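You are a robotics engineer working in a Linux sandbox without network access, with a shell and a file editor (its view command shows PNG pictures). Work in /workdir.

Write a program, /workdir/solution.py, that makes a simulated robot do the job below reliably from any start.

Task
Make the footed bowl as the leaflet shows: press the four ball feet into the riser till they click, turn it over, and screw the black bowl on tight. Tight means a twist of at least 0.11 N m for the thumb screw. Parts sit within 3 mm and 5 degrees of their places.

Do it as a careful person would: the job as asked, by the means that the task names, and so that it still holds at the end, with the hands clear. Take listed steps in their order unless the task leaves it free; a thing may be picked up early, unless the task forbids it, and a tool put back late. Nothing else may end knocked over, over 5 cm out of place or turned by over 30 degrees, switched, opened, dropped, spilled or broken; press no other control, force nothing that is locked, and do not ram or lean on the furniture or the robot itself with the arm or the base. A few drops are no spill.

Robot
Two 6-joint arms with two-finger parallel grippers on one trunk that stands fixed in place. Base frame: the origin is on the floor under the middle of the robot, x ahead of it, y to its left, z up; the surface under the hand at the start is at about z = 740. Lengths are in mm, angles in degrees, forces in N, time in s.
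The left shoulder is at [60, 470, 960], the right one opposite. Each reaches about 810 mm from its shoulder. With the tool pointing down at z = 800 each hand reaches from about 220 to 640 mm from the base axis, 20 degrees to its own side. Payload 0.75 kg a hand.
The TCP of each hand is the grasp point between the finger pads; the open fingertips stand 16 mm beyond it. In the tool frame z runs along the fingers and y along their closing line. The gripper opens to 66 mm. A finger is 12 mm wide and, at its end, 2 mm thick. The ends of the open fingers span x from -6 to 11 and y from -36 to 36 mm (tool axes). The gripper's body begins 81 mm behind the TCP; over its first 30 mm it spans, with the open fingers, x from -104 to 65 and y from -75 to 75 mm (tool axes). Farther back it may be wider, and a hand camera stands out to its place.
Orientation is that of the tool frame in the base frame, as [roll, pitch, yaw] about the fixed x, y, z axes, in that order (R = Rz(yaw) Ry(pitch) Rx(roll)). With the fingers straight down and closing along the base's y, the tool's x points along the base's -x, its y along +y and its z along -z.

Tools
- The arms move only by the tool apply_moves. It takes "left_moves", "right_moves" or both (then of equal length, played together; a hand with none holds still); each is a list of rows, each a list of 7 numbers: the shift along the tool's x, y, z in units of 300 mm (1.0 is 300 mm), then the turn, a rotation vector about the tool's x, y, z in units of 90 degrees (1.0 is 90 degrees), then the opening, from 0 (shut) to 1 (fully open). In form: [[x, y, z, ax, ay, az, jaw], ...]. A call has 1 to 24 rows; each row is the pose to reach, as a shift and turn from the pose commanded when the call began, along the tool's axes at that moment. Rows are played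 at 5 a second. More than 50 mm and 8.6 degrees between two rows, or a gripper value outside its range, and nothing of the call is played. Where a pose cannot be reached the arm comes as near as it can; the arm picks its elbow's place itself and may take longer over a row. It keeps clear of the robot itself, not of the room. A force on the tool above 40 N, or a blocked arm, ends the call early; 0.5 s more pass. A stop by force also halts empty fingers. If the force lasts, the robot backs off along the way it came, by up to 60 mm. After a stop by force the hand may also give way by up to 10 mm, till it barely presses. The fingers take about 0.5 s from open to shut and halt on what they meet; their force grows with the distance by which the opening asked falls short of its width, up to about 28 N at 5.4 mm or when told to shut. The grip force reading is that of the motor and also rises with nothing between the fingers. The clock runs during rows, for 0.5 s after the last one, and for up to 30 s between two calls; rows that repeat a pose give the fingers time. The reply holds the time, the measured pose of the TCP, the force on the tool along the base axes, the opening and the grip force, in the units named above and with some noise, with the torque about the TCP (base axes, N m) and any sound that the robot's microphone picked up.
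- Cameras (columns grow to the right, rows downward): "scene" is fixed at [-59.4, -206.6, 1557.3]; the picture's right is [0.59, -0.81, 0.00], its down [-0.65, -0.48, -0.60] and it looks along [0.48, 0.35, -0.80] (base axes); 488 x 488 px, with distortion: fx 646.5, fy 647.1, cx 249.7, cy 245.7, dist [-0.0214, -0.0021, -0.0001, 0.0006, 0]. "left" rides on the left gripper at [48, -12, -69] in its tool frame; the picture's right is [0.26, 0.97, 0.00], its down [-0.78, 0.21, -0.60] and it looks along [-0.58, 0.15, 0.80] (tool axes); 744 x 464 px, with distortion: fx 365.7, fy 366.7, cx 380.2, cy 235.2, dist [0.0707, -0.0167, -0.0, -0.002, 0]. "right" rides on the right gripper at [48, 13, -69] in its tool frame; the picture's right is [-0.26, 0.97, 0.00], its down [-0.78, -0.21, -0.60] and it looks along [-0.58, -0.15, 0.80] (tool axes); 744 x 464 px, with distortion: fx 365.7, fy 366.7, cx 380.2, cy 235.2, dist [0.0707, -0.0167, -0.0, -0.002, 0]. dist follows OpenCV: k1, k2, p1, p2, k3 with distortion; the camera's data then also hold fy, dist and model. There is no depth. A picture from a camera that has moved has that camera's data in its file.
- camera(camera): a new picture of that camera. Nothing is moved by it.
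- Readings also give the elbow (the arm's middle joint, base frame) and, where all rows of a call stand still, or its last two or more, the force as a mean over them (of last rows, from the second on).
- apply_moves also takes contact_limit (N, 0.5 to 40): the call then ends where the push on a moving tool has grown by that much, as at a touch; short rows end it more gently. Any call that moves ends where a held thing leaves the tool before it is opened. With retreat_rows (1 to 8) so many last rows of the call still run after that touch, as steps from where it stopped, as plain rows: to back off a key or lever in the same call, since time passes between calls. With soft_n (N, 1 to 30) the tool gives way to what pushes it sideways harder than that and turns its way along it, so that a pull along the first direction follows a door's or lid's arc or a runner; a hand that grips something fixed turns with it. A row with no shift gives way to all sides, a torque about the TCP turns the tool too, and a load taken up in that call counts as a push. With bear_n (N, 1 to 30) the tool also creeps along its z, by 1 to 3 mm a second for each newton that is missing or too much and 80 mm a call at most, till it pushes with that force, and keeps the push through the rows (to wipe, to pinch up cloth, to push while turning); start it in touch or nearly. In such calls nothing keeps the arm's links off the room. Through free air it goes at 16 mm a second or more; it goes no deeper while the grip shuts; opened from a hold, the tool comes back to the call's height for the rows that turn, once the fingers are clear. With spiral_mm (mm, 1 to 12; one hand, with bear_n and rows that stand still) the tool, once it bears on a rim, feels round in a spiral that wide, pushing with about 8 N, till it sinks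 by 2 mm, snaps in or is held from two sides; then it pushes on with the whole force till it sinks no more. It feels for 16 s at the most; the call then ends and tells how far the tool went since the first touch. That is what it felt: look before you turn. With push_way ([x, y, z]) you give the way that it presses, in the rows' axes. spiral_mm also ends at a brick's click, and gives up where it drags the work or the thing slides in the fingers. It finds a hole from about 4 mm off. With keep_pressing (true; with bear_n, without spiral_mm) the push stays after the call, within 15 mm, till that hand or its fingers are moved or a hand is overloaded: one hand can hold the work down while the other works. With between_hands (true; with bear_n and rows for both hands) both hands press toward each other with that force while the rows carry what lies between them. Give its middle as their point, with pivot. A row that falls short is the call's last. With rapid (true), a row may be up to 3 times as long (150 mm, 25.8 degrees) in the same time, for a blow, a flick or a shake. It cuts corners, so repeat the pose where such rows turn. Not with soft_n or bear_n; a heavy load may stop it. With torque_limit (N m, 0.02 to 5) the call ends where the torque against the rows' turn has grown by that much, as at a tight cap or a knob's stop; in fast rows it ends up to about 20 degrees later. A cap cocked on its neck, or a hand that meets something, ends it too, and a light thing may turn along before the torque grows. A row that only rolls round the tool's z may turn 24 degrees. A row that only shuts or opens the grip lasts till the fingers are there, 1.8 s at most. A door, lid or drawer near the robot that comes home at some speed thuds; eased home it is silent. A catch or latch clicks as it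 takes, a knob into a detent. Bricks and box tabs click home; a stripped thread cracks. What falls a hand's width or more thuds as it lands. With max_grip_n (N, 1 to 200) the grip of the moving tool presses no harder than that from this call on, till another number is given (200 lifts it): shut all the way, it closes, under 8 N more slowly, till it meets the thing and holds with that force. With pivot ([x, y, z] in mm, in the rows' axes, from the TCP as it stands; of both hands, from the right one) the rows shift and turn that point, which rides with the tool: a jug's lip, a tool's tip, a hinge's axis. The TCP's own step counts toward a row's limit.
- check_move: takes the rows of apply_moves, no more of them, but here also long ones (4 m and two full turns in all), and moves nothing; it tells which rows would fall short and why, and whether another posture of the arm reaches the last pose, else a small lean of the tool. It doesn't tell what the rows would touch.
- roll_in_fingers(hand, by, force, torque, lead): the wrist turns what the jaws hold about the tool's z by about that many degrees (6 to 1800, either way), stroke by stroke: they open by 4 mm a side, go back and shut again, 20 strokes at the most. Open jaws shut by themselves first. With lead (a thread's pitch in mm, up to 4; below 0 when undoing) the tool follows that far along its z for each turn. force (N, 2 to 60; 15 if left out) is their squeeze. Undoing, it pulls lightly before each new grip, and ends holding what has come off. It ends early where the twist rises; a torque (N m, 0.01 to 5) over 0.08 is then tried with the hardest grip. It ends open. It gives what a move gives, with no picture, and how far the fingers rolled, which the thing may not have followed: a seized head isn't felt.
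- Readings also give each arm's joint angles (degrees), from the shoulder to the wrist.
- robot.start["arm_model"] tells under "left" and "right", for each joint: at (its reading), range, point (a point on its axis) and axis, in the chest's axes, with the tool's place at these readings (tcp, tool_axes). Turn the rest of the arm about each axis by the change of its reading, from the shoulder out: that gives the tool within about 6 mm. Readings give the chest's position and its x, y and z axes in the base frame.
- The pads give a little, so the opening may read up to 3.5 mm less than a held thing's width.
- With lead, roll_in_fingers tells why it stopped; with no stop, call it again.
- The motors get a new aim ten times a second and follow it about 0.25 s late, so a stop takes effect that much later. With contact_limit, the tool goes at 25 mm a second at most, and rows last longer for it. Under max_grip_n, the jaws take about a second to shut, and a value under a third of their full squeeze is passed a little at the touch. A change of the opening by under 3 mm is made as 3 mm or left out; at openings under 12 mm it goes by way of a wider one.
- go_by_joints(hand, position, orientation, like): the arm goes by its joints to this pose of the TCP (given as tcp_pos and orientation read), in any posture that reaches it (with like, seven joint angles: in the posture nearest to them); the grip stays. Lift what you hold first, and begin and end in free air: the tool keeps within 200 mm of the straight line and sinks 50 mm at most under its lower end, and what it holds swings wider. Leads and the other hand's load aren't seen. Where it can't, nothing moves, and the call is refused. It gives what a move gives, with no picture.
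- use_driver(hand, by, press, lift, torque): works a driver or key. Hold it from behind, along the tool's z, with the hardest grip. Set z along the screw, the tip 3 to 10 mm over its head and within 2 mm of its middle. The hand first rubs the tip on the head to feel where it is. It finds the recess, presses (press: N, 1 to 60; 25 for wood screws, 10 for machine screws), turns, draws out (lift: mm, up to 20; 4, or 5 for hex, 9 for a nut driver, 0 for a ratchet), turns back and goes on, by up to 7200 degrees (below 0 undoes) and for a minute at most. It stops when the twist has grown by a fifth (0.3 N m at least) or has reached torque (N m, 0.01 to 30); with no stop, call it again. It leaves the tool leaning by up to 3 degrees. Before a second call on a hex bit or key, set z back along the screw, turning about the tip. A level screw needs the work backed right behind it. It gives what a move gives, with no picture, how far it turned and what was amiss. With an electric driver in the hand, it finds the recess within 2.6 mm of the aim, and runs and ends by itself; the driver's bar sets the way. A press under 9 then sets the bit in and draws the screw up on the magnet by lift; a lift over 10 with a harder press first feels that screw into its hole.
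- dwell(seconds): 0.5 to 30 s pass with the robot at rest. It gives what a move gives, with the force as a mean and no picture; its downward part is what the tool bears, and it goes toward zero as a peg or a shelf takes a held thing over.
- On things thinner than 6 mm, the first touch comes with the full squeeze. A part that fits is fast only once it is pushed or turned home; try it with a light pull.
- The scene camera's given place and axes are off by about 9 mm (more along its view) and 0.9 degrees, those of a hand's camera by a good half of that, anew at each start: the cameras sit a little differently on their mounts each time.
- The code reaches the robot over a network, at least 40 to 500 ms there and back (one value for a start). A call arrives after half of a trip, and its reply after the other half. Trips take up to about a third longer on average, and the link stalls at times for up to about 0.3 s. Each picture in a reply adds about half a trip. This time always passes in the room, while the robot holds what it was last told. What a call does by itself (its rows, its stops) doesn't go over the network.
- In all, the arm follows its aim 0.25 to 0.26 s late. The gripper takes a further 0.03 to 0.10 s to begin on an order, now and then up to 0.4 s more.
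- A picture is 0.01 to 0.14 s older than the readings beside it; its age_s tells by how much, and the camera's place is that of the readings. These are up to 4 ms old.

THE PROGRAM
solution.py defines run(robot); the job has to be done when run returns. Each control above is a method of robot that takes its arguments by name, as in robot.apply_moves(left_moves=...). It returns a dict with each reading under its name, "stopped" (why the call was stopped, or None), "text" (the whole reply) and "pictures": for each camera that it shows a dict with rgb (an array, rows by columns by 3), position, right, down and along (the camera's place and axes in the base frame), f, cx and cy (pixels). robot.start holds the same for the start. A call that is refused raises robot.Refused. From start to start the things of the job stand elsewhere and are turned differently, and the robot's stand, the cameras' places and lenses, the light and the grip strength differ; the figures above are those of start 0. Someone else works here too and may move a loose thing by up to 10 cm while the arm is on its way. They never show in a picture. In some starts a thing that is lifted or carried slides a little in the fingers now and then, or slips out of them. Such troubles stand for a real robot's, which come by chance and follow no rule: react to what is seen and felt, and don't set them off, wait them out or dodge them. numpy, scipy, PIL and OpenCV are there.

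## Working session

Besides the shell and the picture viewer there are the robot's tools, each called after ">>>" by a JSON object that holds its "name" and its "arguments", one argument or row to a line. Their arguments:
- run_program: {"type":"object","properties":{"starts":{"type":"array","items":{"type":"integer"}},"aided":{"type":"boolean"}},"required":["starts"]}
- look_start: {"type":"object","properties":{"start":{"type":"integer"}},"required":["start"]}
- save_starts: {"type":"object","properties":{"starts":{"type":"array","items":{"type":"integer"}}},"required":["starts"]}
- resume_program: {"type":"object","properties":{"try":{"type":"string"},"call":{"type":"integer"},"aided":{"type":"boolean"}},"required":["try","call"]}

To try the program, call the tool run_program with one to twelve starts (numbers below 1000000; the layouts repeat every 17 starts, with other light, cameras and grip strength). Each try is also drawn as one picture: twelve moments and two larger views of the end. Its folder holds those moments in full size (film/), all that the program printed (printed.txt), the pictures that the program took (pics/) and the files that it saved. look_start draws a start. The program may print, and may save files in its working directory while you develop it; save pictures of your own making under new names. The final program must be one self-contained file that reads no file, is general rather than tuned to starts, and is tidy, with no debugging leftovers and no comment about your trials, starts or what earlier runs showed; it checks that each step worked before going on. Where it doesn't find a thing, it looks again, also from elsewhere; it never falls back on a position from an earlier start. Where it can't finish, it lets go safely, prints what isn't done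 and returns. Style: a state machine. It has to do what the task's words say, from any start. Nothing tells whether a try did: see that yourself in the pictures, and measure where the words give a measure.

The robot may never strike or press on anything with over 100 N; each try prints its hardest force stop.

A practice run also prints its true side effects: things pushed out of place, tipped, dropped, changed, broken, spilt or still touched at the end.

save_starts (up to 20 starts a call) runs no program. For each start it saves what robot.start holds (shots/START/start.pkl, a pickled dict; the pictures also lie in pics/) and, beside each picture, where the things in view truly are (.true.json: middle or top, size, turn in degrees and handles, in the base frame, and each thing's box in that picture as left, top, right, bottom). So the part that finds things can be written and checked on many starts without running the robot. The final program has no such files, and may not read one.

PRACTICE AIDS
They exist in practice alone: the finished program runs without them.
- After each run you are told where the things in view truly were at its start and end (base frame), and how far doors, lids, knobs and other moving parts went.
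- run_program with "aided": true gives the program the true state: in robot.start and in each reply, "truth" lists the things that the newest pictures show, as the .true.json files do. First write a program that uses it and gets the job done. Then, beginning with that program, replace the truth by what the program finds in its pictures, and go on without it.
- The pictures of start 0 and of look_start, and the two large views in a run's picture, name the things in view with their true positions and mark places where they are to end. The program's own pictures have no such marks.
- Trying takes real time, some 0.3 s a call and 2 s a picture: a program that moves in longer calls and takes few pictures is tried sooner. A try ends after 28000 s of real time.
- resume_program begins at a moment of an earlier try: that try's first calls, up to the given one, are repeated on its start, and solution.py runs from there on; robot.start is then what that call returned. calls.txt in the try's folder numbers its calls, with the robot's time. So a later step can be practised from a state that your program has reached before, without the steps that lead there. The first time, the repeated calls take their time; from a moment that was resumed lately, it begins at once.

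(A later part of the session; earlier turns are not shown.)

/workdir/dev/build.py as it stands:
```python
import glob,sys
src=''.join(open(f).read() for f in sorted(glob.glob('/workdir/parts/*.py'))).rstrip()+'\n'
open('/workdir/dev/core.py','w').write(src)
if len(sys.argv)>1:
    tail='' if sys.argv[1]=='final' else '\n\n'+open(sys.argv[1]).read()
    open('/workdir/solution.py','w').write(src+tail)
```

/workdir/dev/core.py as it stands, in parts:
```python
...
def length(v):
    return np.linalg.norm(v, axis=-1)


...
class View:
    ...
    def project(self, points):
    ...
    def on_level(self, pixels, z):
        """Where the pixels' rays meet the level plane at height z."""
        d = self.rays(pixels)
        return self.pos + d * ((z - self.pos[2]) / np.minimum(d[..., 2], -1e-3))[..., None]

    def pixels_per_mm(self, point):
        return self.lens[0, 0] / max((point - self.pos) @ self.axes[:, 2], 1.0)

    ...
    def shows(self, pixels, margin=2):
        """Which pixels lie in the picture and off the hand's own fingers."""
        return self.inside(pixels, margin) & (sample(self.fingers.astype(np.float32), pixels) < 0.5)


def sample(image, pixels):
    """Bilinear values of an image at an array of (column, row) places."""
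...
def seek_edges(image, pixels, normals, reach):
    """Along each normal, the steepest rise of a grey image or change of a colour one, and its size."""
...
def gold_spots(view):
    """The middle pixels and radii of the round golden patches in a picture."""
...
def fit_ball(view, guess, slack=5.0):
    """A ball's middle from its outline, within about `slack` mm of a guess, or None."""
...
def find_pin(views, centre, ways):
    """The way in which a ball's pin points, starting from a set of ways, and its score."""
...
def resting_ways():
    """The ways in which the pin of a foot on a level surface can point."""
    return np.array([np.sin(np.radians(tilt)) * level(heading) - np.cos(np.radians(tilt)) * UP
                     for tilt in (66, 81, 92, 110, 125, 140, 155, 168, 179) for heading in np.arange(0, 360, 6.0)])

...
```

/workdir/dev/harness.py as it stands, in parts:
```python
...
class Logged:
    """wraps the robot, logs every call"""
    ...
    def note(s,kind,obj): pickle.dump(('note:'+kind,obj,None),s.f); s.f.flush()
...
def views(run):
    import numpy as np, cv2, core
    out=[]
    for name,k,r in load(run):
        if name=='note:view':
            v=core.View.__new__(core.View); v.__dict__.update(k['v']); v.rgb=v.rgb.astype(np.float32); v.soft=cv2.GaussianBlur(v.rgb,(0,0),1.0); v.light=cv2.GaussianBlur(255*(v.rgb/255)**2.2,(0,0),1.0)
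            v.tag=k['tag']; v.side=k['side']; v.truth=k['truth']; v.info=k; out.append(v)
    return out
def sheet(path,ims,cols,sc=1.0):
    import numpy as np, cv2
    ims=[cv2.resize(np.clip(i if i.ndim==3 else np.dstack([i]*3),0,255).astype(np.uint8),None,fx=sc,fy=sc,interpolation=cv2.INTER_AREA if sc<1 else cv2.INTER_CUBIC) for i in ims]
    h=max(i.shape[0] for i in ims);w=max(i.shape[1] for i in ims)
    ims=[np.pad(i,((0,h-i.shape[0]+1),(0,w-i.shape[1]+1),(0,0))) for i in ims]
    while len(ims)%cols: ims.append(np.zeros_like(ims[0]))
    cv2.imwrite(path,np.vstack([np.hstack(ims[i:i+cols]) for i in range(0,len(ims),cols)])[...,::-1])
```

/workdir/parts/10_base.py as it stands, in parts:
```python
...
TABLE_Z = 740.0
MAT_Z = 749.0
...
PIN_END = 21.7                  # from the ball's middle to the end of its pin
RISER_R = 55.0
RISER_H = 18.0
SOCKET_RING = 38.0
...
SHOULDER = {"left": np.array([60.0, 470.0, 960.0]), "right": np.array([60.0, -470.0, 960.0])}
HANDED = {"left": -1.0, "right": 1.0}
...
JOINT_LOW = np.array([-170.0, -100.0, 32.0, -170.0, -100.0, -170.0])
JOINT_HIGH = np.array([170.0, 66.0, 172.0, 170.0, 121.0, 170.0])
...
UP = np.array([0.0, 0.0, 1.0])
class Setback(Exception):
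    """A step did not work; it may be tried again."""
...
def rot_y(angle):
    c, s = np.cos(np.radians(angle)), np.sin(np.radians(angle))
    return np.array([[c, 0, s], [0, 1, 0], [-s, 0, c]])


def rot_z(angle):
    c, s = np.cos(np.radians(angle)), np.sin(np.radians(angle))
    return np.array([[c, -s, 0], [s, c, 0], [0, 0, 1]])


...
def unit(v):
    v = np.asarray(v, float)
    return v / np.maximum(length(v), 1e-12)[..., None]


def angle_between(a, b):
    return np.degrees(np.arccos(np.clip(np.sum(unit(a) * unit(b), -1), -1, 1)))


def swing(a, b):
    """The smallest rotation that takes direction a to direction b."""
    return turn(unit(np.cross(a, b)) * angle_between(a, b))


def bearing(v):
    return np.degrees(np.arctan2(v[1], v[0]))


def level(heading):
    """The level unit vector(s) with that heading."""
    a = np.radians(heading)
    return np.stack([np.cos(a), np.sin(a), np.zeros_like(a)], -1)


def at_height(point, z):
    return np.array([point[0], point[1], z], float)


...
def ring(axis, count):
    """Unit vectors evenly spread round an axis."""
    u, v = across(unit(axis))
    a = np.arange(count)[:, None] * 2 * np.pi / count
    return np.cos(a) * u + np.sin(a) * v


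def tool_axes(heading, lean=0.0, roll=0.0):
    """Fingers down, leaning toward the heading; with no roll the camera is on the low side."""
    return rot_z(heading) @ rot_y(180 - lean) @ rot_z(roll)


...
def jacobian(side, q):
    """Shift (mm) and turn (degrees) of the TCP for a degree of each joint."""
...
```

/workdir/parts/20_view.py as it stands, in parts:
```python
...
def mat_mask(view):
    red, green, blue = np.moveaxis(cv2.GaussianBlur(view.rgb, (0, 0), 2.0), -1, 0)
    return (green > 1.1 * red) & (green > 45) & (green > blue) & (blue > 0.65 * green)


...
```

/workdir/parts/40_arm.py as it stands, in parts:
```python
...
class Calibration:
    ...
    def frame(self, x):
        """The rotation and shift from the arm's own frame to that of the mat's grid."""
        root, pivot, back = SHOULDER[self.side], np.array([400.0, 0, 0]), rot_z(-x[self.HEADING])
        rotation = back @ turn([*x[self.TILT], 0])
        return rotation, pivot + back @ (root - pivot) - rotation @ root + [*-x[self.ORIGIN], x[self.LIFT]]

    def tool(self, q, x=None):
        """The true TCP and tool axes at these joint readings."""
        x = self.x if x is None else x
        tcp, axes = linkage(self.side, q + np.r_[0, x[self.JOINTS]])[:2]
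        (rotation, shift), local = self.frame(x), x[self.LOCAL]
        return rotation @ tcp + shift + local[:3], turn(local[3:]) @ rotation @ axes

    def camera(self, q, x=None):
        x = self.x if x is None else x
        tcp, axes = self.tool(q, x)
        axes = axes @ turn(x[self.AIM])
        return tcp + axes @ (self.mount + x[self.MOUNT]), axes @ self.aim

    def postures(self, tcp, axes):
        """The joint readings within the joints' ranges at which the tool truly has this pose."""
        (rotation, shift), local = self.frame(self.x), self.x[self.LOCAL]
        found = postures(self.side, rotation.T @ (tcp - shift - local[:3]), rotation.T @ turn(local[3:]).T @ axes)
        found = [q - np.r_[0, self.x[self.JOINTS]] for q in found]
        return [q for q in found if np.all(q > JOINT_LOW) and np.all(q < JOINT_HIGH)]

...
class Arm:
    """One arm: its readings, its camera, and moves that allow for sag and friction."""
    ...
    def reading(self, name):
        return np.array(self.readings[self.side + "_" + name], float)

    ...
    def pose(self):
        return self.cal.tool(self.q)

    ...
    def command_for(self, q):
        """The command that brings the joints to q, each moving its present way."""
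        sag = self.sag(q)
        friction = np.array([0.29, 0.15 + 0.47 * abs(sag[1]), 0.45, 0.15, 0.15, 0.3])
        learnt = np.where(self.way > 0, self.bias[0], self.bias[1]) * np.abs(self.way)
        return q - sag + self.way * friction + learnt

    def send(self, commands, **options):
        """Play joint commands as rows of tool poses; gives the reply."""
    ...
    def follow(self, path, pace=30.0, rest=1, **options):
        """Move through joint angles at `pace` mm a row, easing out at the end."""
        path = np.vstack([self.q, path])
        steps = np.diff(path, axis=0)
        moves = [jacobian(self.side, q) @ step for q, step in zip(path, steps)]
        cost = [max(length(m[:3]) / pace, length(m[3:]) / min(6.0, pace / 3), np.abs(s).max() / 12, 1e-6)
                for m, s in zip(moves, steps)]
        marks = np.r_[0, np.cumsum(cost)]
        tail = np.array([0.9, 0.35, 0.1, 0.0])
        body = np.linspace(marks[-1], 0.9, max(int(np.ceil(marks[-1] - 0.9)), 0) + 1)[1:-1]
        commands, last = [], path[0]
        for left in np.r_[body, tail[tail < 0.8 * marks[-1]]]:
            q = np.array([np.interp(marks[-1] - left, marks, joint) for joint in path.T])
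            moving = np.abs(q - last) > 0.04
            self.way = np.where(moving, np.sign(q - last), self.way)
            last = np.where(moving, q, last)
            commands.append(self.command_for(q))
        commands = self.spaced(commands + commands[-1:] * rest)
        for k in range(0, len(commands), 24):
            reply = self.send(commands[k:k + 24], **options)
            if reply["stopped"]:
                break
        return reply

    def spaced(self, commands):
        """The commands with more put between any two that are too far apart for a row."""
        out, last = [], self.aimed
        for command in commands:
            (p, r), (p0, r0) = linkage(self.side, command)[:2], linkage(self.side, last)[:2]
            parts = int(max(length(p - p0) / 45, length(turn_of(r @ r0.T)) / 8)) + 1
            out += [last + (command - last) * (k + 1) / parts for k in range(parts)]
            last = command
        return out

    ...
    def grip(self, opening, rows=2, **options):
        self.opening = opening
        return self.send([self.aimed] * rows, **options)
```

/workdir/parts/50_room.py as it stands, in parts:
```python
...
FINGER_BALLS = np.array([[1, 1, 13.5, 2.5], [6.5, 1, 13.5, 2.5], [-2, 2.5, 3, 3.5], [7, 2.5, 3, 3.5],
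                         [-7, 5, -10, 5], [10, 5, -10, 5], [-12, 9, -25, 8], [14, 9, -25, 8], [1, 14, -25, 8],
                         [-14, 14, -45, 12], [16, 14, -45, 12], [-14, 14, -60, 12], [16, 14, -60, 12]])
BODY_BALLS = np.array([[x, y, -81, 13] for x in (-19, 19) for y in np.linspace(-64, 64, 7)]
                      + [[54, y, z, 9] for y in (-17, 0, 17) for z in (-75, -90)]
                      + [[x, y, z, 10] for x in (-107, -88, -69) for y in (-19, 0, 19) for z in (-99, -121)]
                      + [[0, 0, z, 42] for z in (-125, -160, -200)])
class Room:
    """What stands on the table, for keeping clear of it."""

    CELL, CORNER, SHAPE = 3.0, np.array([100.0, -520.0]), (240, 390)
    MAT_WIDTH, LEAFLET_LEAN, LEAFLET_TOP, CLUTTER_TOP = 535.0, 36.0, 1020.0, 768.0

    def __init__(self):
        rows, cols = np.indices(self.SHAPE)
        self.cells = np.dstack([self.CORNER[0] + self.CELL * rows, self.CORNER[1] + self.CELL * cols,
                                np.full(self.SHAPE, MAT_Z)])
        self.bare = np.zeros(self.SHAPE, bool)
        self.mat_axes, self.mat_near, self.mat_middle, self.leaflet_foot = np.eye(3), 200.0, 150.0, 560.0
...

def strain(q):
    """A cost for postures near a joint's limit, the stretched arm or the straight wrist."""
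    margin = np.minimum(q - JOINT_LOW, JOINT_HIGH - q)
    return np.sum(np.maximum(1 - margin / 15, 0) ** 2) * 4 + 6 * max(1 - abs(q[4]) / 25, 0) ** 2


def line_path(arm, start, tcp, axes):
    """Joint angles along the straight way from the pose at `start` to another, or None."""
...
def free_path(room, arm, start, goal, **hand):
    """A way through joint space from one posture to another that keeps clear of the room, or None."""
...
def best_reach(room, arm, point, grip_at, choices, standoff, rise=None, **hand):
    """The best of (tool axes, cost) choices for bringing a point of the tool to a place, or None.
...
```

View /workdir/tmp/a.png

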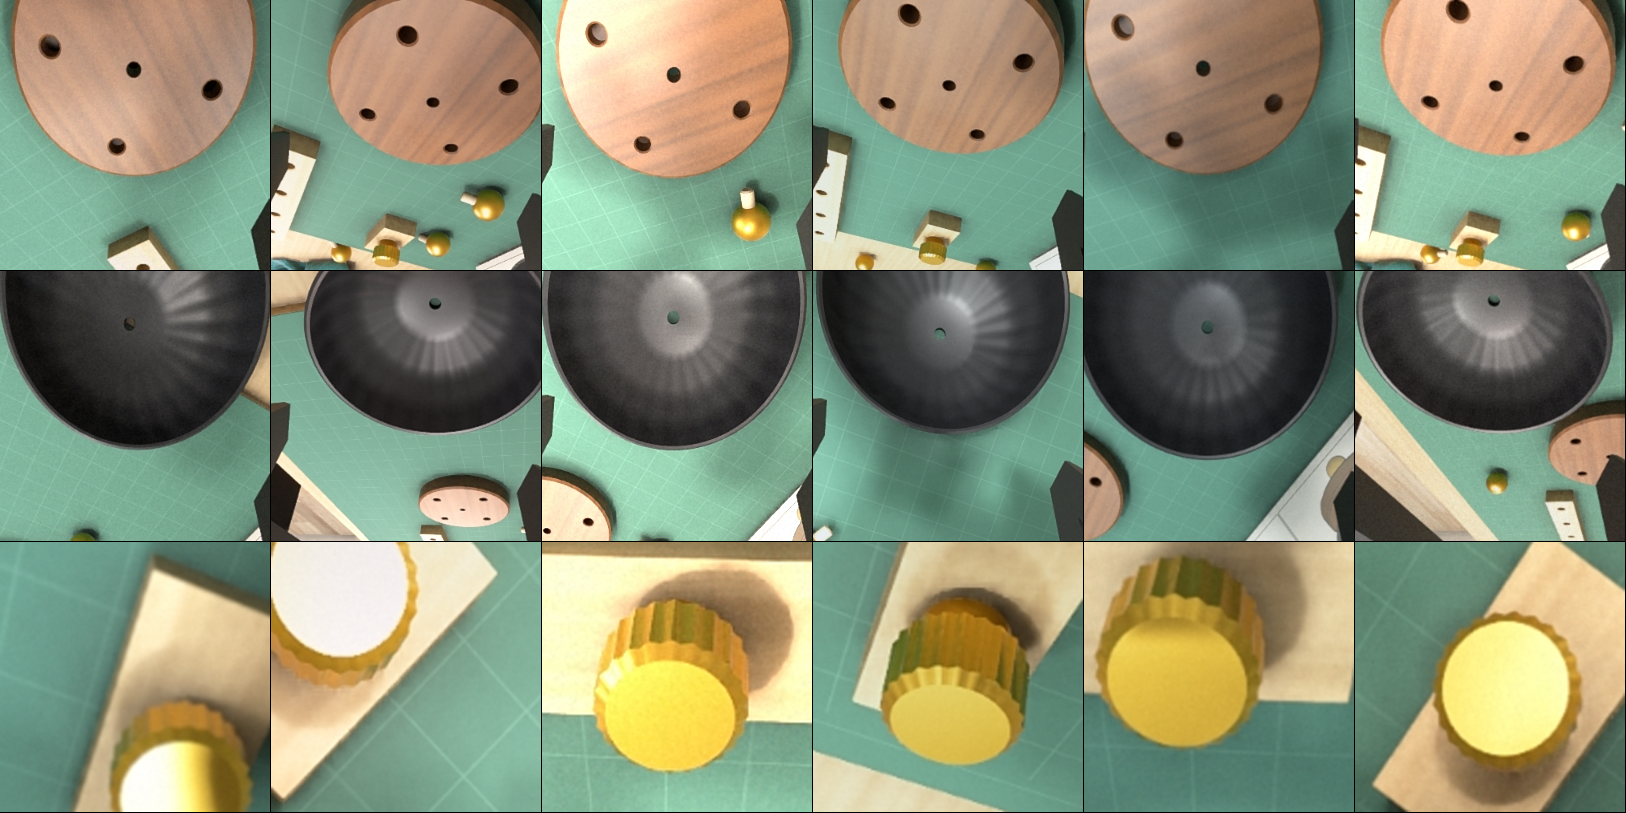

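```bash
cd /workdir; cat > parts/32_riser.py <<'EOF'

# --------------------------------------------------------------------- riser

def redness(rgb):
    red, green = rgb[..., 0], rgb[..., 1]
    return (red - green) / (red + green + 20)


def level_grid(middle, reach, step):
    """Points of a level square grid round a point."""
    steps = np.arange(-reach, reach + step / 2, step)
    return middle + np.stack(np.meshgrid(steps, steps, [0.0]), -1).reshape(-1, 3)


def drum_outline(view, top, radius, height, count=48):
    """The outline of an upright cylinder with the middle of its top face at `top`, and its outward normals."""
    spokes = ring(UP, count)
    points = top[..., None, :] + radius * spokes
    wall = np.sum((view.pos - points) * spokes, -1) > 0
    return points - height * wall[..., None] * UP, spokes


def find_riser(views, places):
    """The one of these places for the middle of the riser's top face that suits the pictures best, and its score."""
    total, seen = np.zeros((len(places), 36)), np.zeros((len(places), 36))
    for view in views:
        wood = np.clip(redness(view.soft), -0.06, 0.06) / 0.12
        points, spokes = drum_outline(view, places, RISER_R, RISER_H, 36)
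        inner, outer = view.project(points - 5 * spokes), view.project(points + 5 * spokes)
        shown = view.shows(inner) & view.shows(outer)
        total += (sample(wood, inner) - sample(wood, outer)) * shown
        seen += shown
    scores = (total / np.maximum(seen, 1)).mean(1)
    return places[scores.argmax()], scores.max()


def hole_edges(view, middle, radius, reach, count=16):
    """Where a dark hole's rim shows on the level face through `middle`, and which of these points are sound."""
    spokes = ring(UP, count)
    rim = view.project(middle + radius * spokes)
    normals = unit(view.project(middle + (radius + 0.1) * spokes) - rim)
    grey = np.sqrt(view.light[..., 0])
    edges, size = seek_edges(grey, rim, normals, reach * view.pixels_per_mm(middle) + 1)
    face = sample(grey, view.project(middle + (radius + 2.5) * spokes))
    return view.on_level(edges, middle[2]), view.shows(edges, 4) & (size > 0.03 * face)


def socket_places(top, heading):
    return top[..., None, :] + SOCKET_RING * level(heading + np.arange(4) * 90.0)


def fit_riser(view, guess, slack=12.0):
    """The middle of the riser's top face from its outline, or None."""
    top, score = find_riser([view], level_grid(guess, slack, 3.0))
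    if score < 0.25:
        return None
    for reach in (5.0, 2.0):
        points, spokes = drum_outline(view, top, RISER_R, RISER_H, 72)
        points[:, 2] += np.where(points[:, 2] < top[2], RISER_CHAMFER, -RISER_CHAMFER)
        outline = view.project(points)
        way = unit(view.project(points + np.cross(UP, spokes)) - outline)
        normals = np.c_[-way[:, 1], way[:, 0]]
        normals *= np.sign(np.sum(normals * (view.project(points + spokes) - outline), 1))[:, None]
        edges, size = seek_edges(view.light[..., 1] - view.light[..., 0], outline, normals,
                                 reach * view.pixels_per_mm(top) + 1)
        usable = view.shows(edges, 4) & (size > 1.0)
        if usable.sum() < 24:
            return None
        fit = least_squares(lambda s: np.sum((view.project(points + [*s, 0]) - edges) * normals, 1)[usable],
                            np.zeros(2), loss="cauchy", f_scale=0.7)
        top = top + [*fit.x, 0]
    return top if np.sum(np.abs(fit.fun) < 1.5) >= 24 else None


def socket_heading(view, top):
    """The heading from the riser's middle to a socket, from the dark or golden spots on its face."""
    headings = np.arange(0, 90, 0.5)
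    middles = socket_places(top, headings[:, None])
    grey = np.log(view.soft[..., 0] + 10)
    inner, outer = (view.project(middles[:, :, None] + r * ring(UP, 12)) for r in (3.0, 6.5))
    depth = (sample(grey, outer) - sample(grey, inner)).mean(2) * view.shows(outer).all(2)
    depth = ndimage.gaussian_filter1d(np.clip(depth, 0, 1).sum(1), 2, mode="wrap")
    return headings[depth.argmax()] if depth.max() > 0.2 else None
EOF
sed -i 's/^RISER_H = 18.0/RISER_H = 18.0\nRISER_CHAMFER = 1.0/' parts/10_base.py
python3 dev/build.py; cd dev; cat > v3.py <<'EOF'
from harness import *
import numpy as np, cv2, time, sys
from core import *
np.set_printoptions(precision=1,suppress=True,linewidth=170)
runs=('009_start2','009_start4','009_start7','009_start8','009_start10','009_start13')
ims=[]
for run in runs:
    vs=views(run); t0=time.time()
    top,sc=find_riser([v for v in vs if v.tag=='survey' and v.side=='left'],level_grid(np.array([420,150,767.]),300,6))
    print(run,top,'%.2f %.1fs'%(sc,time.time()-t0),end=' ')
    for v in vs:
        if v.side!='left' or v.tag=='start': continue
        t=fit_riser(v,top)
        if t is None: continue
        h=socket_heading(v,t); print(t[:2]-top[:2],h,end=' ')
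        if v.tag=='round riser' and len(ims)<60:
            for m in list(socket_places(t,h))+[t]:
                g=level_grid(m,8,0.125); im=sample(v.rgb,v.project(g)).reshape(129,129,3).astype(np.uint8).copy()
                for a in range(0,360,30):
                    for r in (4,5): cv2.circle(im,(int(round(64+8*r*np.cos(np.radians(a)))),int(round(64+8*r*np.sin(np.radians(a))))),0,(0,255,255),-1)
                ims.append(im)
    print()
sheet('../tmp/a.png',ims,10,1.2)
EOF
python3 v3.py
```

```text
009_start2 [480.  84. 767.] 0.88 0.7s [-4.2 -3.8] 41.5 [-3.2 -2.8] 41.5 [-3.2 -3. ] 41.5 [-3.3 -2.3] 41.5 [-2.7 -2.5] 42.0 [-3.1 -2.1] 41.0 [-3.  -2.5] 41.5 [-3.  -2.5] 41.5 
009_start4 [486. 162. 767.] 1.00 0.6s [-2.  -1.1] 44.0 [ 3.6 -0.9] 43.5 [ 3.6 -0.9] 43.5 [ 0.7 -0.2] 44.0 [1.9 0.6] 44.0 [ 1.  -0.1] 43.5 [2.3 1.1] 43.5 [2.4 0.4] 44.0 [3.2 0.7] 44.0 [3.6 0.5] 43.5 [ 4.2 -0.1] 45.0 [ 2.2 -0.2] 43.5 
009_start7 [378. 180. 767.] 0.90 0.6s [-0.8  0.3] 39.5 [-1.2  2. ] 39.5 [-1.1  0.7] 39.5 [-1.6  2.4] 39.5 [-1.   2.9] 39.5 [-1.   2.7] 39.5 [-1.4  1.5] 39.5 
009_start8 [420. 144. 767.] 0.94 0.6s [2.3 2.5] 48.5 [3.3 1.9] 49.0 [1.7 2.5] 49.0 [1.8 3.6] 49.0 [1.7 1.6] 48.5 [0.7 2.9] 49.0 [1.2 3.7] 48.5 [1.6 3.7] 49.0 [0.8 3.7] 49.0 [1.4 3.1] 48.5 
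009_start10 [384. 150. 767.] 0.93 0.6s [-2.9  2.4] 40.0 [-2.8  2.5] 40.5 [-2.6  4.5] 40.5 [-2.5  2.7] 40.0 [-3.1  4. ] 40.5 [-2.7  4.9] 40.5 [-2.5  4.9] 40.0 [-2.3  4. ] 40.0 
009_start13 [438.  30. 767.] 0.97 0.6s [ 0.2 -3.2] 46.5 [-1.3 -1.3] 46.5 [-0.2 -1.1] 46.5 [-1.3 -0.3] 46.5 [-0.3 -0.1] 46.0 [-0.3 -0.7] 46.5 [-0.3 -0.5] 47.0 [-0.6 -0.6] 46.5 
```

View /workdir/tmp/a.png

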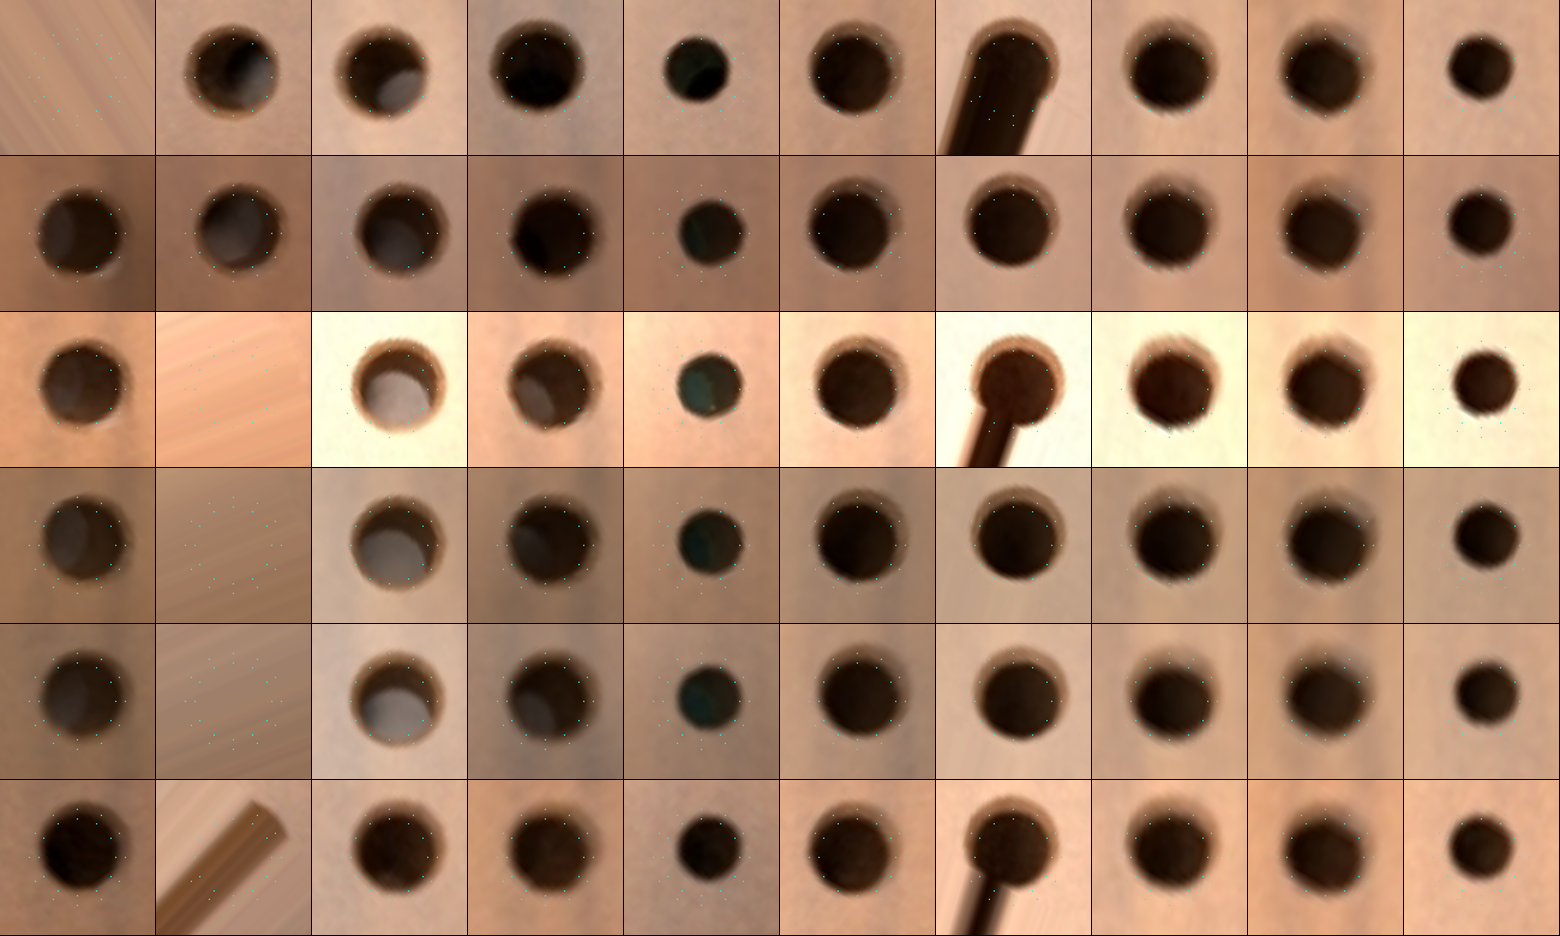

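```bash
cd /workdir/dev; cat > v4.py <<'EOF'
from harness import *
import numpy as np, cv2, time, sys
from core import *
np.set_printoptions(precision=2,suppress=True,linewidth=170)
runs=('009_start2','009_start4','009_start7','009_start8','009_start10','009_start13')
def hole(v,m,r):
    for reach in (2.0,1.2):
        e,ok=hole_edges(v,m,r,reach,24)
        if ok.sum()<20: return None
        f=least_squares(lambda s:length(e[ok,:2]-s[:2])-s[2],[m[0],m[1],r],loss='cauchy',f_scale=.2); m=np.r_[f.x[:2],m[2]]
    return m,f.x[2]
for run in runs:
    vs=views(run)
    top,sc=find_riser([v for v in vs if v.tag=='survey' and v.side=='left'],level_grid(np.array([420,150,767.]),300,6))
    obs=[];ring_=[];rs=[];d=[]
    for v in vs[5:]:
        if v.side!='left' or v.tag=='start' or not v.on_grid: continue
        t=fit_riser(v,top)
        if t is None: continue
        b=hole(v,t,3.4)
        if b is None: continue
        obs.append((v.pos,unit(b[0]-v.pos)))
        sl=(b[0]-v.pos)[:2]/(v.pos[2]-767); d.append(np.r_[sl,(b[0]-t)[:2]])
        if v.tag=='round riser':
            hs=[hole(v,m,4.5) for m in socket_places(b[0],socket_heading(v,b[0]))]
            ring_+=[length(h[0]-b[0]) for h in hs if h]; rs+=[h[1] for h in hs if h]
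    A=sum(np.eye(3)-np.outer(r,r) for p,r in obs); B=sum((np.eye(3)-np.outer(r,r))@p for p,r in obs); X=np.linalg.solve(A,B)
    d=np.array(d)
    print(run,len(obs),X,'res',np.array([length(np.cross(X-p,r)) for p,r in obs]).round(1),'ring %.2f r %.2f bore %.2f'%(np.mean(ring_),np.mean(rs),b[1]),'along',(np.sum(unit(d[:,:2])*d[:,2:],1)).round(1))
EOF
python3 v4.py
```

```text
009_start2 7 [476.77  80.89 767.28] res [0.2 0.3 0.1 0.2 0.2 0.2 0.3] ring 37.81 r 4.21 bore 3.08 along [0.3 0.4 0.8 0.9 0.9 0.8 1.5]Traceback (most recent call last):
  File "/workdir/dev/v4.py", line 29, in <module>
    print(run,len(obs),X,'res',np.array([length(np.cross(X-p,r)) for p,r in obs]).round(1),'ring %.2f r %.2f bore %.2f'%(np.mean(ring_),np.mean(rs),b[1]),'along',(np.sum(unit(d[:,:2])*d[:,2:],1)).round(1))
                                                                                                                                                    ~^^^
TypeError: 'NoneType' object is not subscriptable
```

```bash
cd /workdir/dev; sed -i 's/np.mean(rs),b\[1\])/np.mean(rs),0)/' v4.py; python3 v4.py
```

```text
009_start2 7 [476.77  80.89 767.28] res [0.2 0.3 0.1 0.2 0.2 0.2 0.3] ring 37.81 r 4.21 bore 0.00 along [0.3 0.4 0.8 0.9 0.9 0.8 1.5]
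009_start4 8 [488.34 161.58 766.41] res [1.2 0.8 0.7 0.3 0.1 0.3 0.6 0.3] ring 37.84 r 4.14 bore 0.00 along [-0.9  0.4 -0.   1.   0.9  0.5  1.5  1. ]
009_start7 6 [377.28 181.48 766.37] res [1.6 0.7 0.5 0.3 0.2 0.7] ring 37.73 r 4.05 bore 0.00 along [-0.1  1.2  0.9  0.7  0.5 -0.8]
009_start8 9 [421.93 146.56 766.41] res [1.5 0.4 0.2 0.4 0.1 0.3 0.5 0.7 0.9] ring 37.81 r 4.20 bore 0.00 along [ 0.   0.4  0.9  1.2  1.   1.   0.6  0.8 -0.6]
009_start10 7 [381.73 153.52 766.63] res [0.3 0.5 0.  0.2 0.2 0.3 0.7] ring 37.84 r 4.14 bore 0.00 along [0.7 0.8 0.9 0.9 0.9 0.9 0. ]
009_start13 7 [437.73  28.46 766.84] res [0.7 0.4 0.2 0.3 0.3 0.2 0.5] ring 37.72 r 4.07 bore 0.00 along [-1.   0.8  0.5  1.2  0.9  0.4  0.4]
```

```bash
cd /workdir; python3 - <<'EOF'
s=open('parts/40_arm.py').read()
s=s.replace('''    def spaced(self, commands):''','''    def settle(self, q, within=0.5, tries=4):
        """Nudge the joints on till the TCP is where it would be at q."""
        for _ in range(tries):
            miss, slopes = q - self.q, jacobian(self.side, q)
            if length(slopes[:3] @ miss) < within:
                break
            off = length(slopes[:3].T) * np.abs(miss) > 0.3 * within
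            short = off & (np.sign(miss) == self.way)
            self.bias[(self.way < 0).astype(int), np.arange(6)] += np.clip(miss, -0.4, 0.4) * np.where(short, 0.9, 0.5 * off)
            self.way = np.where(off, np.sign(miss), self.way)
            command = np.where(off, self.command_for(q), self.aimed)
            self.send([(self.aimed + command) / 2, command])
        return length(jacobian(self.side, q)[:3] @ (q - self.q))

    def spaced(self, commands):''')
s=s.replace('''        path = np.vstack([self.q, path])
''','''        path = np.vstack([self.q, path])
        self.bias *= np.exp(-length(path[-1] - path[0]) / 40)
''')
open('parts/40_arm.py','w').write(s)

s=open('parts/50_room.py').read()
a=s.index('    CELL, CORNER'); b=s.index('def strain(q)')
s=s[:a]+'''    CELL, CORNER, SHAPE = 2.5, np.array([100.0, -520.0]), (260, 470)
    MAT_WIDTH, LEAFLET_LEAN, LEAFLET_TOP, CLUTTER_TOP = 535.0, 36.0, 1020.0, 768.0
    STAND_FRONT, STAND_TOP = 190.0, 840.0

    def __init__(self):
        rows, cols = np.indices(self.SHAPE)
        self.cells = np.dstack([self.CORNER[0] + self.CELL * rows, self.CORNER[1] + self.CELL * cols,
                                np.full(self.SHAPE, MAT_Z)])
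        self.bare = np.zeros(self.SHAPE, bool)
        self.mat_near, self.mat_middle, self.leaflet_foot = 200.0, 150.0, 540.0
        self.to_clutter = np.zeros(self.SHAPE)
        self.things = {}

    def cells_in(self, view):
        """The cells that a picture shows, and those of them that it shows as bare mat."""
        pixels = view.project(self.cells)
        shown = view.shows(pixels) & (length(self.cells - view.pos) < 2.2 * (view.pos[2] - MAT_Z))
        return shown, shown & (sample(mat_mask(view).astype(np.float32), pixels) > 0.5)

    def find_mat(self):
        """Place the mat, and the leaflet that stands on it, by the cells seen bare."""
        xs, ys = self.cells[:, 0, 0], self.cells[0, :, 1]
        window = np.ones(round(self.MAT_WIDTH / self.CELL))
        self.mat_middle = ys[np.convolve(np.minimum(self.bare.sum(0), 40), window, "same").argmax()]
        wide = xs[self.bare[:, np.abs(ys - self.mat_middle) < 180].sum(1) > 30]
        if len(wide) < 100:
            raise Setback("the mat was not seen")
        self.mat_near, self.leaflet_foot = wide[0], wide[-1] + self.CELL
        self.update()

    def update(self):
        clutter = (self.inside_mat(self.cells) > 8) & ~ndimage.binary_closing(self.bare)
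        self.to_clutter = ndimage.distance_transform_edt(~clutter) * self.CELL

    def clear_round(self, point, radius):
        self.bare |= length((self.cells - point)[..., :2]) < radius
        self.update()

    def inside_mat(self, points):
        """How far points lie inside the mat's near and side edges."""
        return np.minimum(points[..., 0] - self.mat_near, self.MAT_WIDTH / 2 - np.abs(points[..., 1] - self.mat_middle))

    def to_leaflet(self, points):
        x, y, z = np.moveaxis(points, -1, 0)
        lean = np.radians(self.LEAFLET_LEAN)
        face = (self.leaflet_foot - x) * np.cos(lean) + (z - MAT_Z) * np.sin(lean)
        return np.maximum.reduce([face, np.abs(y - self.mat_middle) - 220, z - self.LEAFLET_TOP])

    def to_things(self, points, skip=()):
        """The distance of points from everything that stands on the table."""
        index = np.clip(((points[..., :2] - self.CORNER) / self.CELL).round().astype(int), 0, np.array(self.SHAPE) - 1)
        z = points[..., 2]
        gaps = [self.to_leaflet(points) - 6,
                np.maximum(self.to_clutter[index[..., 0], index[..., 1]] - 2, z - self.CLUTTER_TOP)]
        for name, (centre, radius, top) in self.things.items():
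            if name not in skip:
                gaps.append(np.maximum(length((points - centre)[..., :2]) - radius, z - top))
        return np.minimum.reduce(gaps)

    def gap(self, arm, q, opening=None, skip=(), load=None):
        """The least distance of the hand, and of balls that stand for its load, from the room."""
        tcp, axes = arm.cal.tool(q)
        finger = FINGER_BALLS + [0, (arm.width if opening is None else opening) / 2, 0, 0]
        balls = np.vstack([finger, finger * [1, -1, 1, 1], BODY_BALLS] + ([] if load is None else [load]))
        points = tcp + balls[:, :3] @ axes.T
        floor = points[:, 2] - np.where(self.inside_mat(points) > -3, MAT_Z, TABLE_Z) + 8 * (balls[:, 3] < 4)
        rotation, shift = arm.cal.frame(arm.cal.x)
        stand = np.maximum((points - shift) @ rotation[:, 0] - self.STAND_FRONT, points[:, 2] - self.STAND_TOP)
        return (np.minimum.reduce([self.to_things(points, skip), floor, stand]) - balls[:, 3]).min()


'''+s[b:]
open('parts/50_room.py','w').write(s)
EOF
cat > dev/common.py <<'EOF'
import sys; sys.path.insert(0,'/workdir/dev')
from harness import Logged
import pickle, copy
np.set_printoptions(precision=1,suppress=True,linewidth=170)
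SURVEY=[(330,400,1030,0,-12),(400,400,1030,0,5),(450,150,990,0,0),(380,130,1000,0,-10),(300,100,990,-10,-12),(400,200,960,-80,10),(400,150,960,70,0)]
def goq(room,arm,q,pace=40,**hand):
    path=free_path(room,arm,arm.q,q,**hand)
    if path is None: raise Setback('no path')
    r=arm.follow(path,pace)
    if r['stopped'] or np.abs(arm.q-q).max()>1: print(arm.side,'err',(arm.q-q).round(2),r['stopped'],round(r['time'],1))
    return q
def gonom(room,arm,tcp,axes):
    qs=[q for q in postures(arm.side,np.array(tcp,float),axes) if np.all(q>JOINT_LOW) and np.all(q<JOINT_HIGH)]
    if not qs: print('unreachable',tcp); return None
    return goq(room,arm,min(qs,key=lambda q:strain(q)+np.abs(q-arm.q).max()/60))
class X:
    def __init__(s,robot):
        s.robot=Logged(robot); s.rd=dict(robot.start); s.room=Room(); s.truth={}
        s.arms={k:Arm(s.robot,k,s.rd) for k in ('left','right')}; s.L=s.arms['left']
    def look(s,arm,tag,**k):
        v=arm.look(); w=copy.copy(v); w.rgb=v.rgb.astype(np.uint8); del w.soft, w.light
        for t in s.robot.truth or []: s.truth[(t['name'],tuple(t['centre']))]=t
        s.robot.note('view',dict(tag=tag,side=arm.side,v=w.__dict__,truth=s.robot.truth,width=arm.width,fits=(arm.cal.grid_fits,arm.cal.finger_fits),**k)); return v
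    def park(s,arm): gonom(s.room,arm,(380,-HANDED[arm.side]*470,1040),tool_axes(0))
    def survey(s,arm):
        sg=-HANDED[arm.side]; vs=[s.look(arm,'start')]
        for x,y,z,h,l in SURVEY:
            gonom(s.room,arm,(x,sg*y,z),tool_axes(sg*h,l)); vs.append(s.look(arm,'survey'))
        for v in vs:
            v.pos,v.axes=arm.cal.camera(v.q); s.room.bare|=s.room.cells_in(v)[1]
        s.room.find_mat(); return vs
    def world(s,arm,p):
        R,t=arm.cal.frame(arm.cal.x); return at_height(R@np.array(p,float)+t,p[2])
    def say(s,arm,tag,r,point=np.zeros(3)):
        p,R=arm.pose(); c=arm.cal.tool(arm.aimed)
        snd=[l for l in r['text'].split('\n') if not l.startswith(('left_','right_','time','chest'))]
        print('%-8s'%tag,'#%d'%s.robot.n,p+R@point,'cmd',c[0]+c[1]@point-(p+R@point),'F',arm.reading('wrist_force'),'w',arm.width,r['stopped'] or '',' | '.join(snd)[:230])
    def save(s,name):
        pickle.dump(({k:(a.cal,a.aimed,a.way,a.bias,a.opening) for k,a in s.arms.items()},s.room,getattr(s,'keep',None)),open(name+'.state','wb')); print('saved',name,'after call',s.robot.n)
EOF
cat > dev/t2.py <<'EOF'
GRIP=np.array([3.,0,7])
def hole(v,m,r):
    for reach in (2.5,1.2):
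        e,ok=hole_edges(v,m,r,reach,24)
        if ok.sum()<14: return None
        f=least_squares(lambda s:length(e[ok,:2]-s[:2])-s[2],[m[0],m[1],r],loss='cauchy',f_scale=.2); m=np.r_[f.x[:2],m[2]]
    return m
def pick(x,arm,k,c):
    room=x.room; room.clear_round(c,28)
    re=best_reach(room,arm,c,np.array([3.,0,80]),[(tool_axes(h,l),l/30) for h in range(0,360,20) for l in (0,15,30)],15,opening=66)
    arm.opening=66; goq(room,arm,re.way_in[-1]); v=x.look(arm,'inspect')
    g=min((v.on_level(p,761.1) for p,r in gold_spots(v)),key=lambda g:length(g-c))
    b=fit_ball(v,g); w,sc=find_pin([v],[b],resting_ways()); b=v.on_level(v.project(b),761.1)
    print('foot',b,'tilt',angle_between(w,-UP).round(),bearing(w).round(),sc.round(1))
    ch=[(tool_axes(bearing(w),l,180),(36-l)/8) for l in range(24,40,2)]
    re=best_reach(room,arm,b,GRIP,ch,60,opening=42,skip=(k,))
    if re is None: print('no direct grasp'); return None
    arm.opening=42; goq(room,arm,re.way_in[0]); v2=x.look(arm,'standoff')
    b2=fit_ball(v2,b); w,sc=find_pin([v,v2],[b,b2],resting_ways()); b=v2.on_level(v2.project(b2),761.1)
    print('foot',b,'tilt',angle_between(w,-UP).round(),bearing(w).round(),sc.round(1),'lean',angle_between(re.axes[:,2],-UP).round(),'gap',round(re.gap,1),'q',re.way_in[-1])
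    axes=tool_axes(bearing(w),angle_between(re.axes[:,2],-UP),180)
    p1=line_path(arm,arm.q,b-axes@(GRIP+[0,0,25]),axes); p2=line_path(arm,p1[-1],b-axes@GRIP,axes)
    r=arm.follow(p1+p2,12); x.say(arm,'down',r,GRIP); print('settle',arm.settle(p2[-1]).round(2),x.robot.n)
    v=x.look(arm,'at'); bb=fit_ball(v,b); print('ball in tool',(bb-v.tool[0])@v.tool[1])
    r=arm.grip(0,3); x.say(arm,'grip',r,GRIP)
    p,R=arm.pose(); r=arm.follow(line_path(arm,arm.q,p+50*UP,R),15); x.say(arm,'lift',r,GRIP)
    del room.things[k]
    return in_hand(x,arm)
def in_hand(x,arm):
    v=x.look(arm,'hand'); p,R=v.tool
    b=fit_ball(v,p+R@GRIP)
    ways=np.array([R@rot_z(s)@rot_y(a)@UP for a in range(15,70,3) for s in range(-21,22,3)])
    w,sc=find_pin([v],[b],ways); b,w=(b-p)@R,w@R
    print('in hand',b,'alpha %.1f side %.1f sc %.1f'%(np.degrees(np.arctan2(w[0],w[2])),np.degrees(np.arcsin(w[1])),sc))
    return b,w,v
def run(robot):
    x=X(robot); arm=x.L; room=x.room; x.park(x.arms['right']); vs=x.survey(arm)
    top,_=find_riser(vs,level_grid(np.array([420,150,767.]),300,6))
    T=list(x.truth.values())
    for k,t in enumerate(T):
        if t['name'] in('round riser','black bowl','ball foot','thumb screw'):
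            room.things[k]=(x.world(arm,t['centre']),t['size'][0]/2+2,t['foot_top_z'][1]-4*(t['name']=='ball foot'))
    feet=[k for k in room.things if T[k]['name']=='ball foot' and T[k]['centre'][2]>758]
    n=0
    for k in feet:
        re=best_reach(room,arm,top,np.array([-20.,0,130]),[(tool_axes(h,l),l/30) for h in range(0,360,20) for l in (0,15)],15,opening=66)
        arm.opening=66; goq(room,arm,re.way_in[-1]); v=x.look(arm,'riser')
        top=hole(v,fit_riser(v,top),3.4); h=socket_heading(v,top); S=socket_places(top,h); S=S[np.argsort(-length(S-SHOULDER['left']))]; s=S[n]
        print('riser',top,h)
        got=pick(x,arm,k,room.things[k][0])
        if got is None: continue
        b,w,_=got; tip=b+PIN_END*w
        base=swing(w,-UP); load=np.array([[*b,12]])
        re=best_reach(room,arm,s+UP*(12.1),b,[(rot_z(h)@base,0) for h in range(0,360,10)],40,rise=True)
        print('insert q',re.way_in[-1],'gap',re.gap)
        goq(room,arm,re.way_in[0],load=load); b,w,v=in_hand(x,arm); print('socket',s,hole(v,s,4.4))
        axes=swing(re.axes@w,-UP)@re.axes; tip=b+PIN_END*w
        for hgt in (10,2.5):
            path=line_path(arm,arm.q,s+hgt*UP-axes@tip,axes); r=arm.follow(path,6); x.say(arm,'hover',r,tip); print('settle',arm.settle(path[-1],0.4).round(2)); x.say(arm,'hover',r,tip)
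            _,_,v=in_hand(x,arm); print('socket',s,hole(v,s,4.4))
        x.keep=(s,b,w,axes); x.save('hover%d'%n)
        for hgt in (0,-3,-6,-9,-14,-20,-28):
            q=line_path(arm,path[-1],s+hgt*UP-axes@tip,axes)[-1]
            c=arm.command_for(q); r=arm.send([(arm.aimed+c)/2,c,c]); x.say(arm,'push%d'%hgt,r,tip)
            if hgt in(-3,-9,-28): x.look(arm,'push')
        arm.follow([arm.q],6); r=arm.grip(40,3); x.say(arm,'open',r,tip); p,R=arm.pose()
        arm.follow(line_path(arm,arm.q,p-50*R[:,2],R),15); x.look(arm,'after'); print([ (t['centre'],t['tilt']) for t in x.robot.truth if t['name'] in('ball foot','round riser')])
        room.things['f%d'%n]=(s,13,792); n+=1
        if n==2: break
EOF
cat dev/common.py dev/t2.py > tmp/tail.py; python3 dev/build.py tmp/tail.py; python3 -c "import solution"
```

```text
(no output)
```

>>> {"name": "run_program", "arguments": {
  "starts": [0],
  "aided": true
}}

```text
start 0: the program crashed; ended at 66 s after 47 calls; force stops 0; side effects: ball foot is still touched; picture: runs/010_start0/film.png
truly, at the start (base frame, mm): round riser middle [387.0, 65.0, 758.0], turned -89.0 degrees; black bowl middle [400.0, 348.0, 771.0], turned -84.0 degrees; ball foot middle [506.0, 110.0, 760.0], turned -142.0 degrees; ball foot middle [493.0, 44.0, 759.0], turned 54.0 degrees; ball foot middle [304.0, 17.0, 760.0], turned 138.0 degrees; ball foot middle [277.0, 77.0, 760.0], turned 179.0 degrees; thumb screw middle [439.0, -125.0, 770.0], turned -89.0 degrees; bowl project board middle [477.0, 66.0, 752.0], turned -89.0 degrees; bowl leaflet middle [651.0, 68.0, 882.0], turned -89.0 degrees; teal t-shirt middle [428.0, -489.0, 772.0], its own corners (two of the hem, then the upper outer ends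) [[403.0, -516.0, 741.0], [413.0, -457.0, 741.0], [398.0, -398.0, 741.0], [472.0, -533.0, 741.0]], the middle of its top edge [443.0, -465.0, 801.0], 19% lying open
truly, at the end (base frame, mm): round riser middle [387.0, 65.0, 758.0], turned -89.0 degrees; black bowl middle [400.0, 348.0, 771.0], turned -84.0 degrees; ball foot middle [412.0, 39.0, 785.0], turned 174.0 degrees; ball foot middle [493.0, 44.0, 759.0], turned 54.0 degrees; ball foot middle [304.0, 17.0, 760.0], turned 137.0 degrees; ball foot middle [277.0, 77.0, 760.0], turned 178.0 degrees; thumb screw middle [439.0, -125.0, 770.0], turned -89.0 degrees; bowl project board middle [477.0, 66.0, 752.0], turned -89.0 degrees; bowl leaflet middle [651.0, 68.0, 882.0], turned -89.0 degrees; teal t-shirt middle [428.0, -489.0, 772.0], its own corners (two of the hem, then the upper outer ends) [[403.0, -516.0, 741.0], [413.0, -457.0, 741.0], [398.0, -398.0, 741.0], [472.0, -533.0, 741.0]], the middle of its top edge [443.0, -465.0, 801.0], 19% lying open
t [528.5 141.4 761.1] tilt 91.0 -82.0 2.3
foot [528.4 141.5 761.1] tilt 83.0 -81.0 2.1 lean 38.0 gap 11.2 q [28.  48.3 81.8 51.1 41.7 89.9]
down     #24 [529.2 142.9 760.3] cmd [ 4.1 -7.  11.2] F [-2.8  1.7  1.9] w 42.0  left joints allow a turn about the tool's z of: [260.0, -80.0]
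settle 0.8 28
ball in tool [4.  1.1 6.6]
grip     #30 [529.9 141.9 760.8] cmd [ 6.4 -1.4  9.8] F [-2.1  1.6  3.1] w 22.4  left joints allow a turn about the tool's z of: [260.0, -80.0]
lift     #31 [528.1 143.5 807.1] cmd [ 3.7 -7.1 26.1] F [ 1.8 -0.4 -2.2] w 22.4  left joints allow a turn about the tool's z of: [270.0, -70.0]
in hand [ 4.7 -0.2  5.4] alpha 41.8 side 2.8 sc 2.5
insert q [ 62.7  48.1  79.9 -57.   52.3 111.1] gap 0.707140304605673
in hand [3.2 0.  8.2] alpha 43.6 side 2.4 sc 1.8
socket [437.   65.5 767. ] [436.   65.3 767. ]
hover    #36 [436.2  66.1 773.6] cmd [-0.6 -4.4  8.7] F [0.3 0.3 0.9] w 22.4  left joints allow a turn about the tool's z of: [280.0, -60.0]
settle 1.02
hover    #40 [436.9  66.1 776.2] cmd [ 5.1 -1.   8.4] F [-0.4 -1.2  1.1] w 22.4  left joints allow a turn about the tool's z of: [280.0, -60.0]
in hand [2.9 0.3 8.7] alpha 54.8 side 0.1 sc 0.8
socket [437.   65.5 767. ] [435.8  65.4 767. ]
hover    #42 [437.4  65.2 768.7] cmd [ 0.9 -8.6 12. ] F [-1.4  3.5  1.1] w 22.4  left joints allow a turn about the tool's z of: [280.0, -60.0]
settle 1.8
hover    #46 [436.2  66.8 768.4] cmd [ 1.2 -8.2 11.8] F [-1.8  1.8  1.5] w 22.4  left joints allow a turn about the tool's z of: [280.0, -60.0]
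Traceback (most recent call last):
  File "solution.py", line 1073, in run
    _,_,v=in_hand(x,arm); print('socket',s,hole(v,s,4.4))
          ~~~~~~~^^^^^^^
  File "solution.py", line 1046, in in_hand
    w,sc=find_pin([v],[b],ways); b,w=(b-p)@R,w@R
         ~~~~~~~~^^^^^^^^^^^^^^
  File "solution.py", line 486, in find_pin
    scores = np.mean([pin_scores(view, middle, ways, edge or max(view.pixels_per_mm(middle), 2))
                                                                 ~~~~~~~~~~~~~~~~~~^^^^^^^^
  File "solution.py", line 217, in pixels_per_mm
    return self.lens[0, 0] / max((point - self.pos) @ self.axes[:, 2], 1.0)
                                  ~~~~~~^~~~~~~~~~
TypeError: unsupported operand type(s) for -: 'NoneType' and 'float'
```

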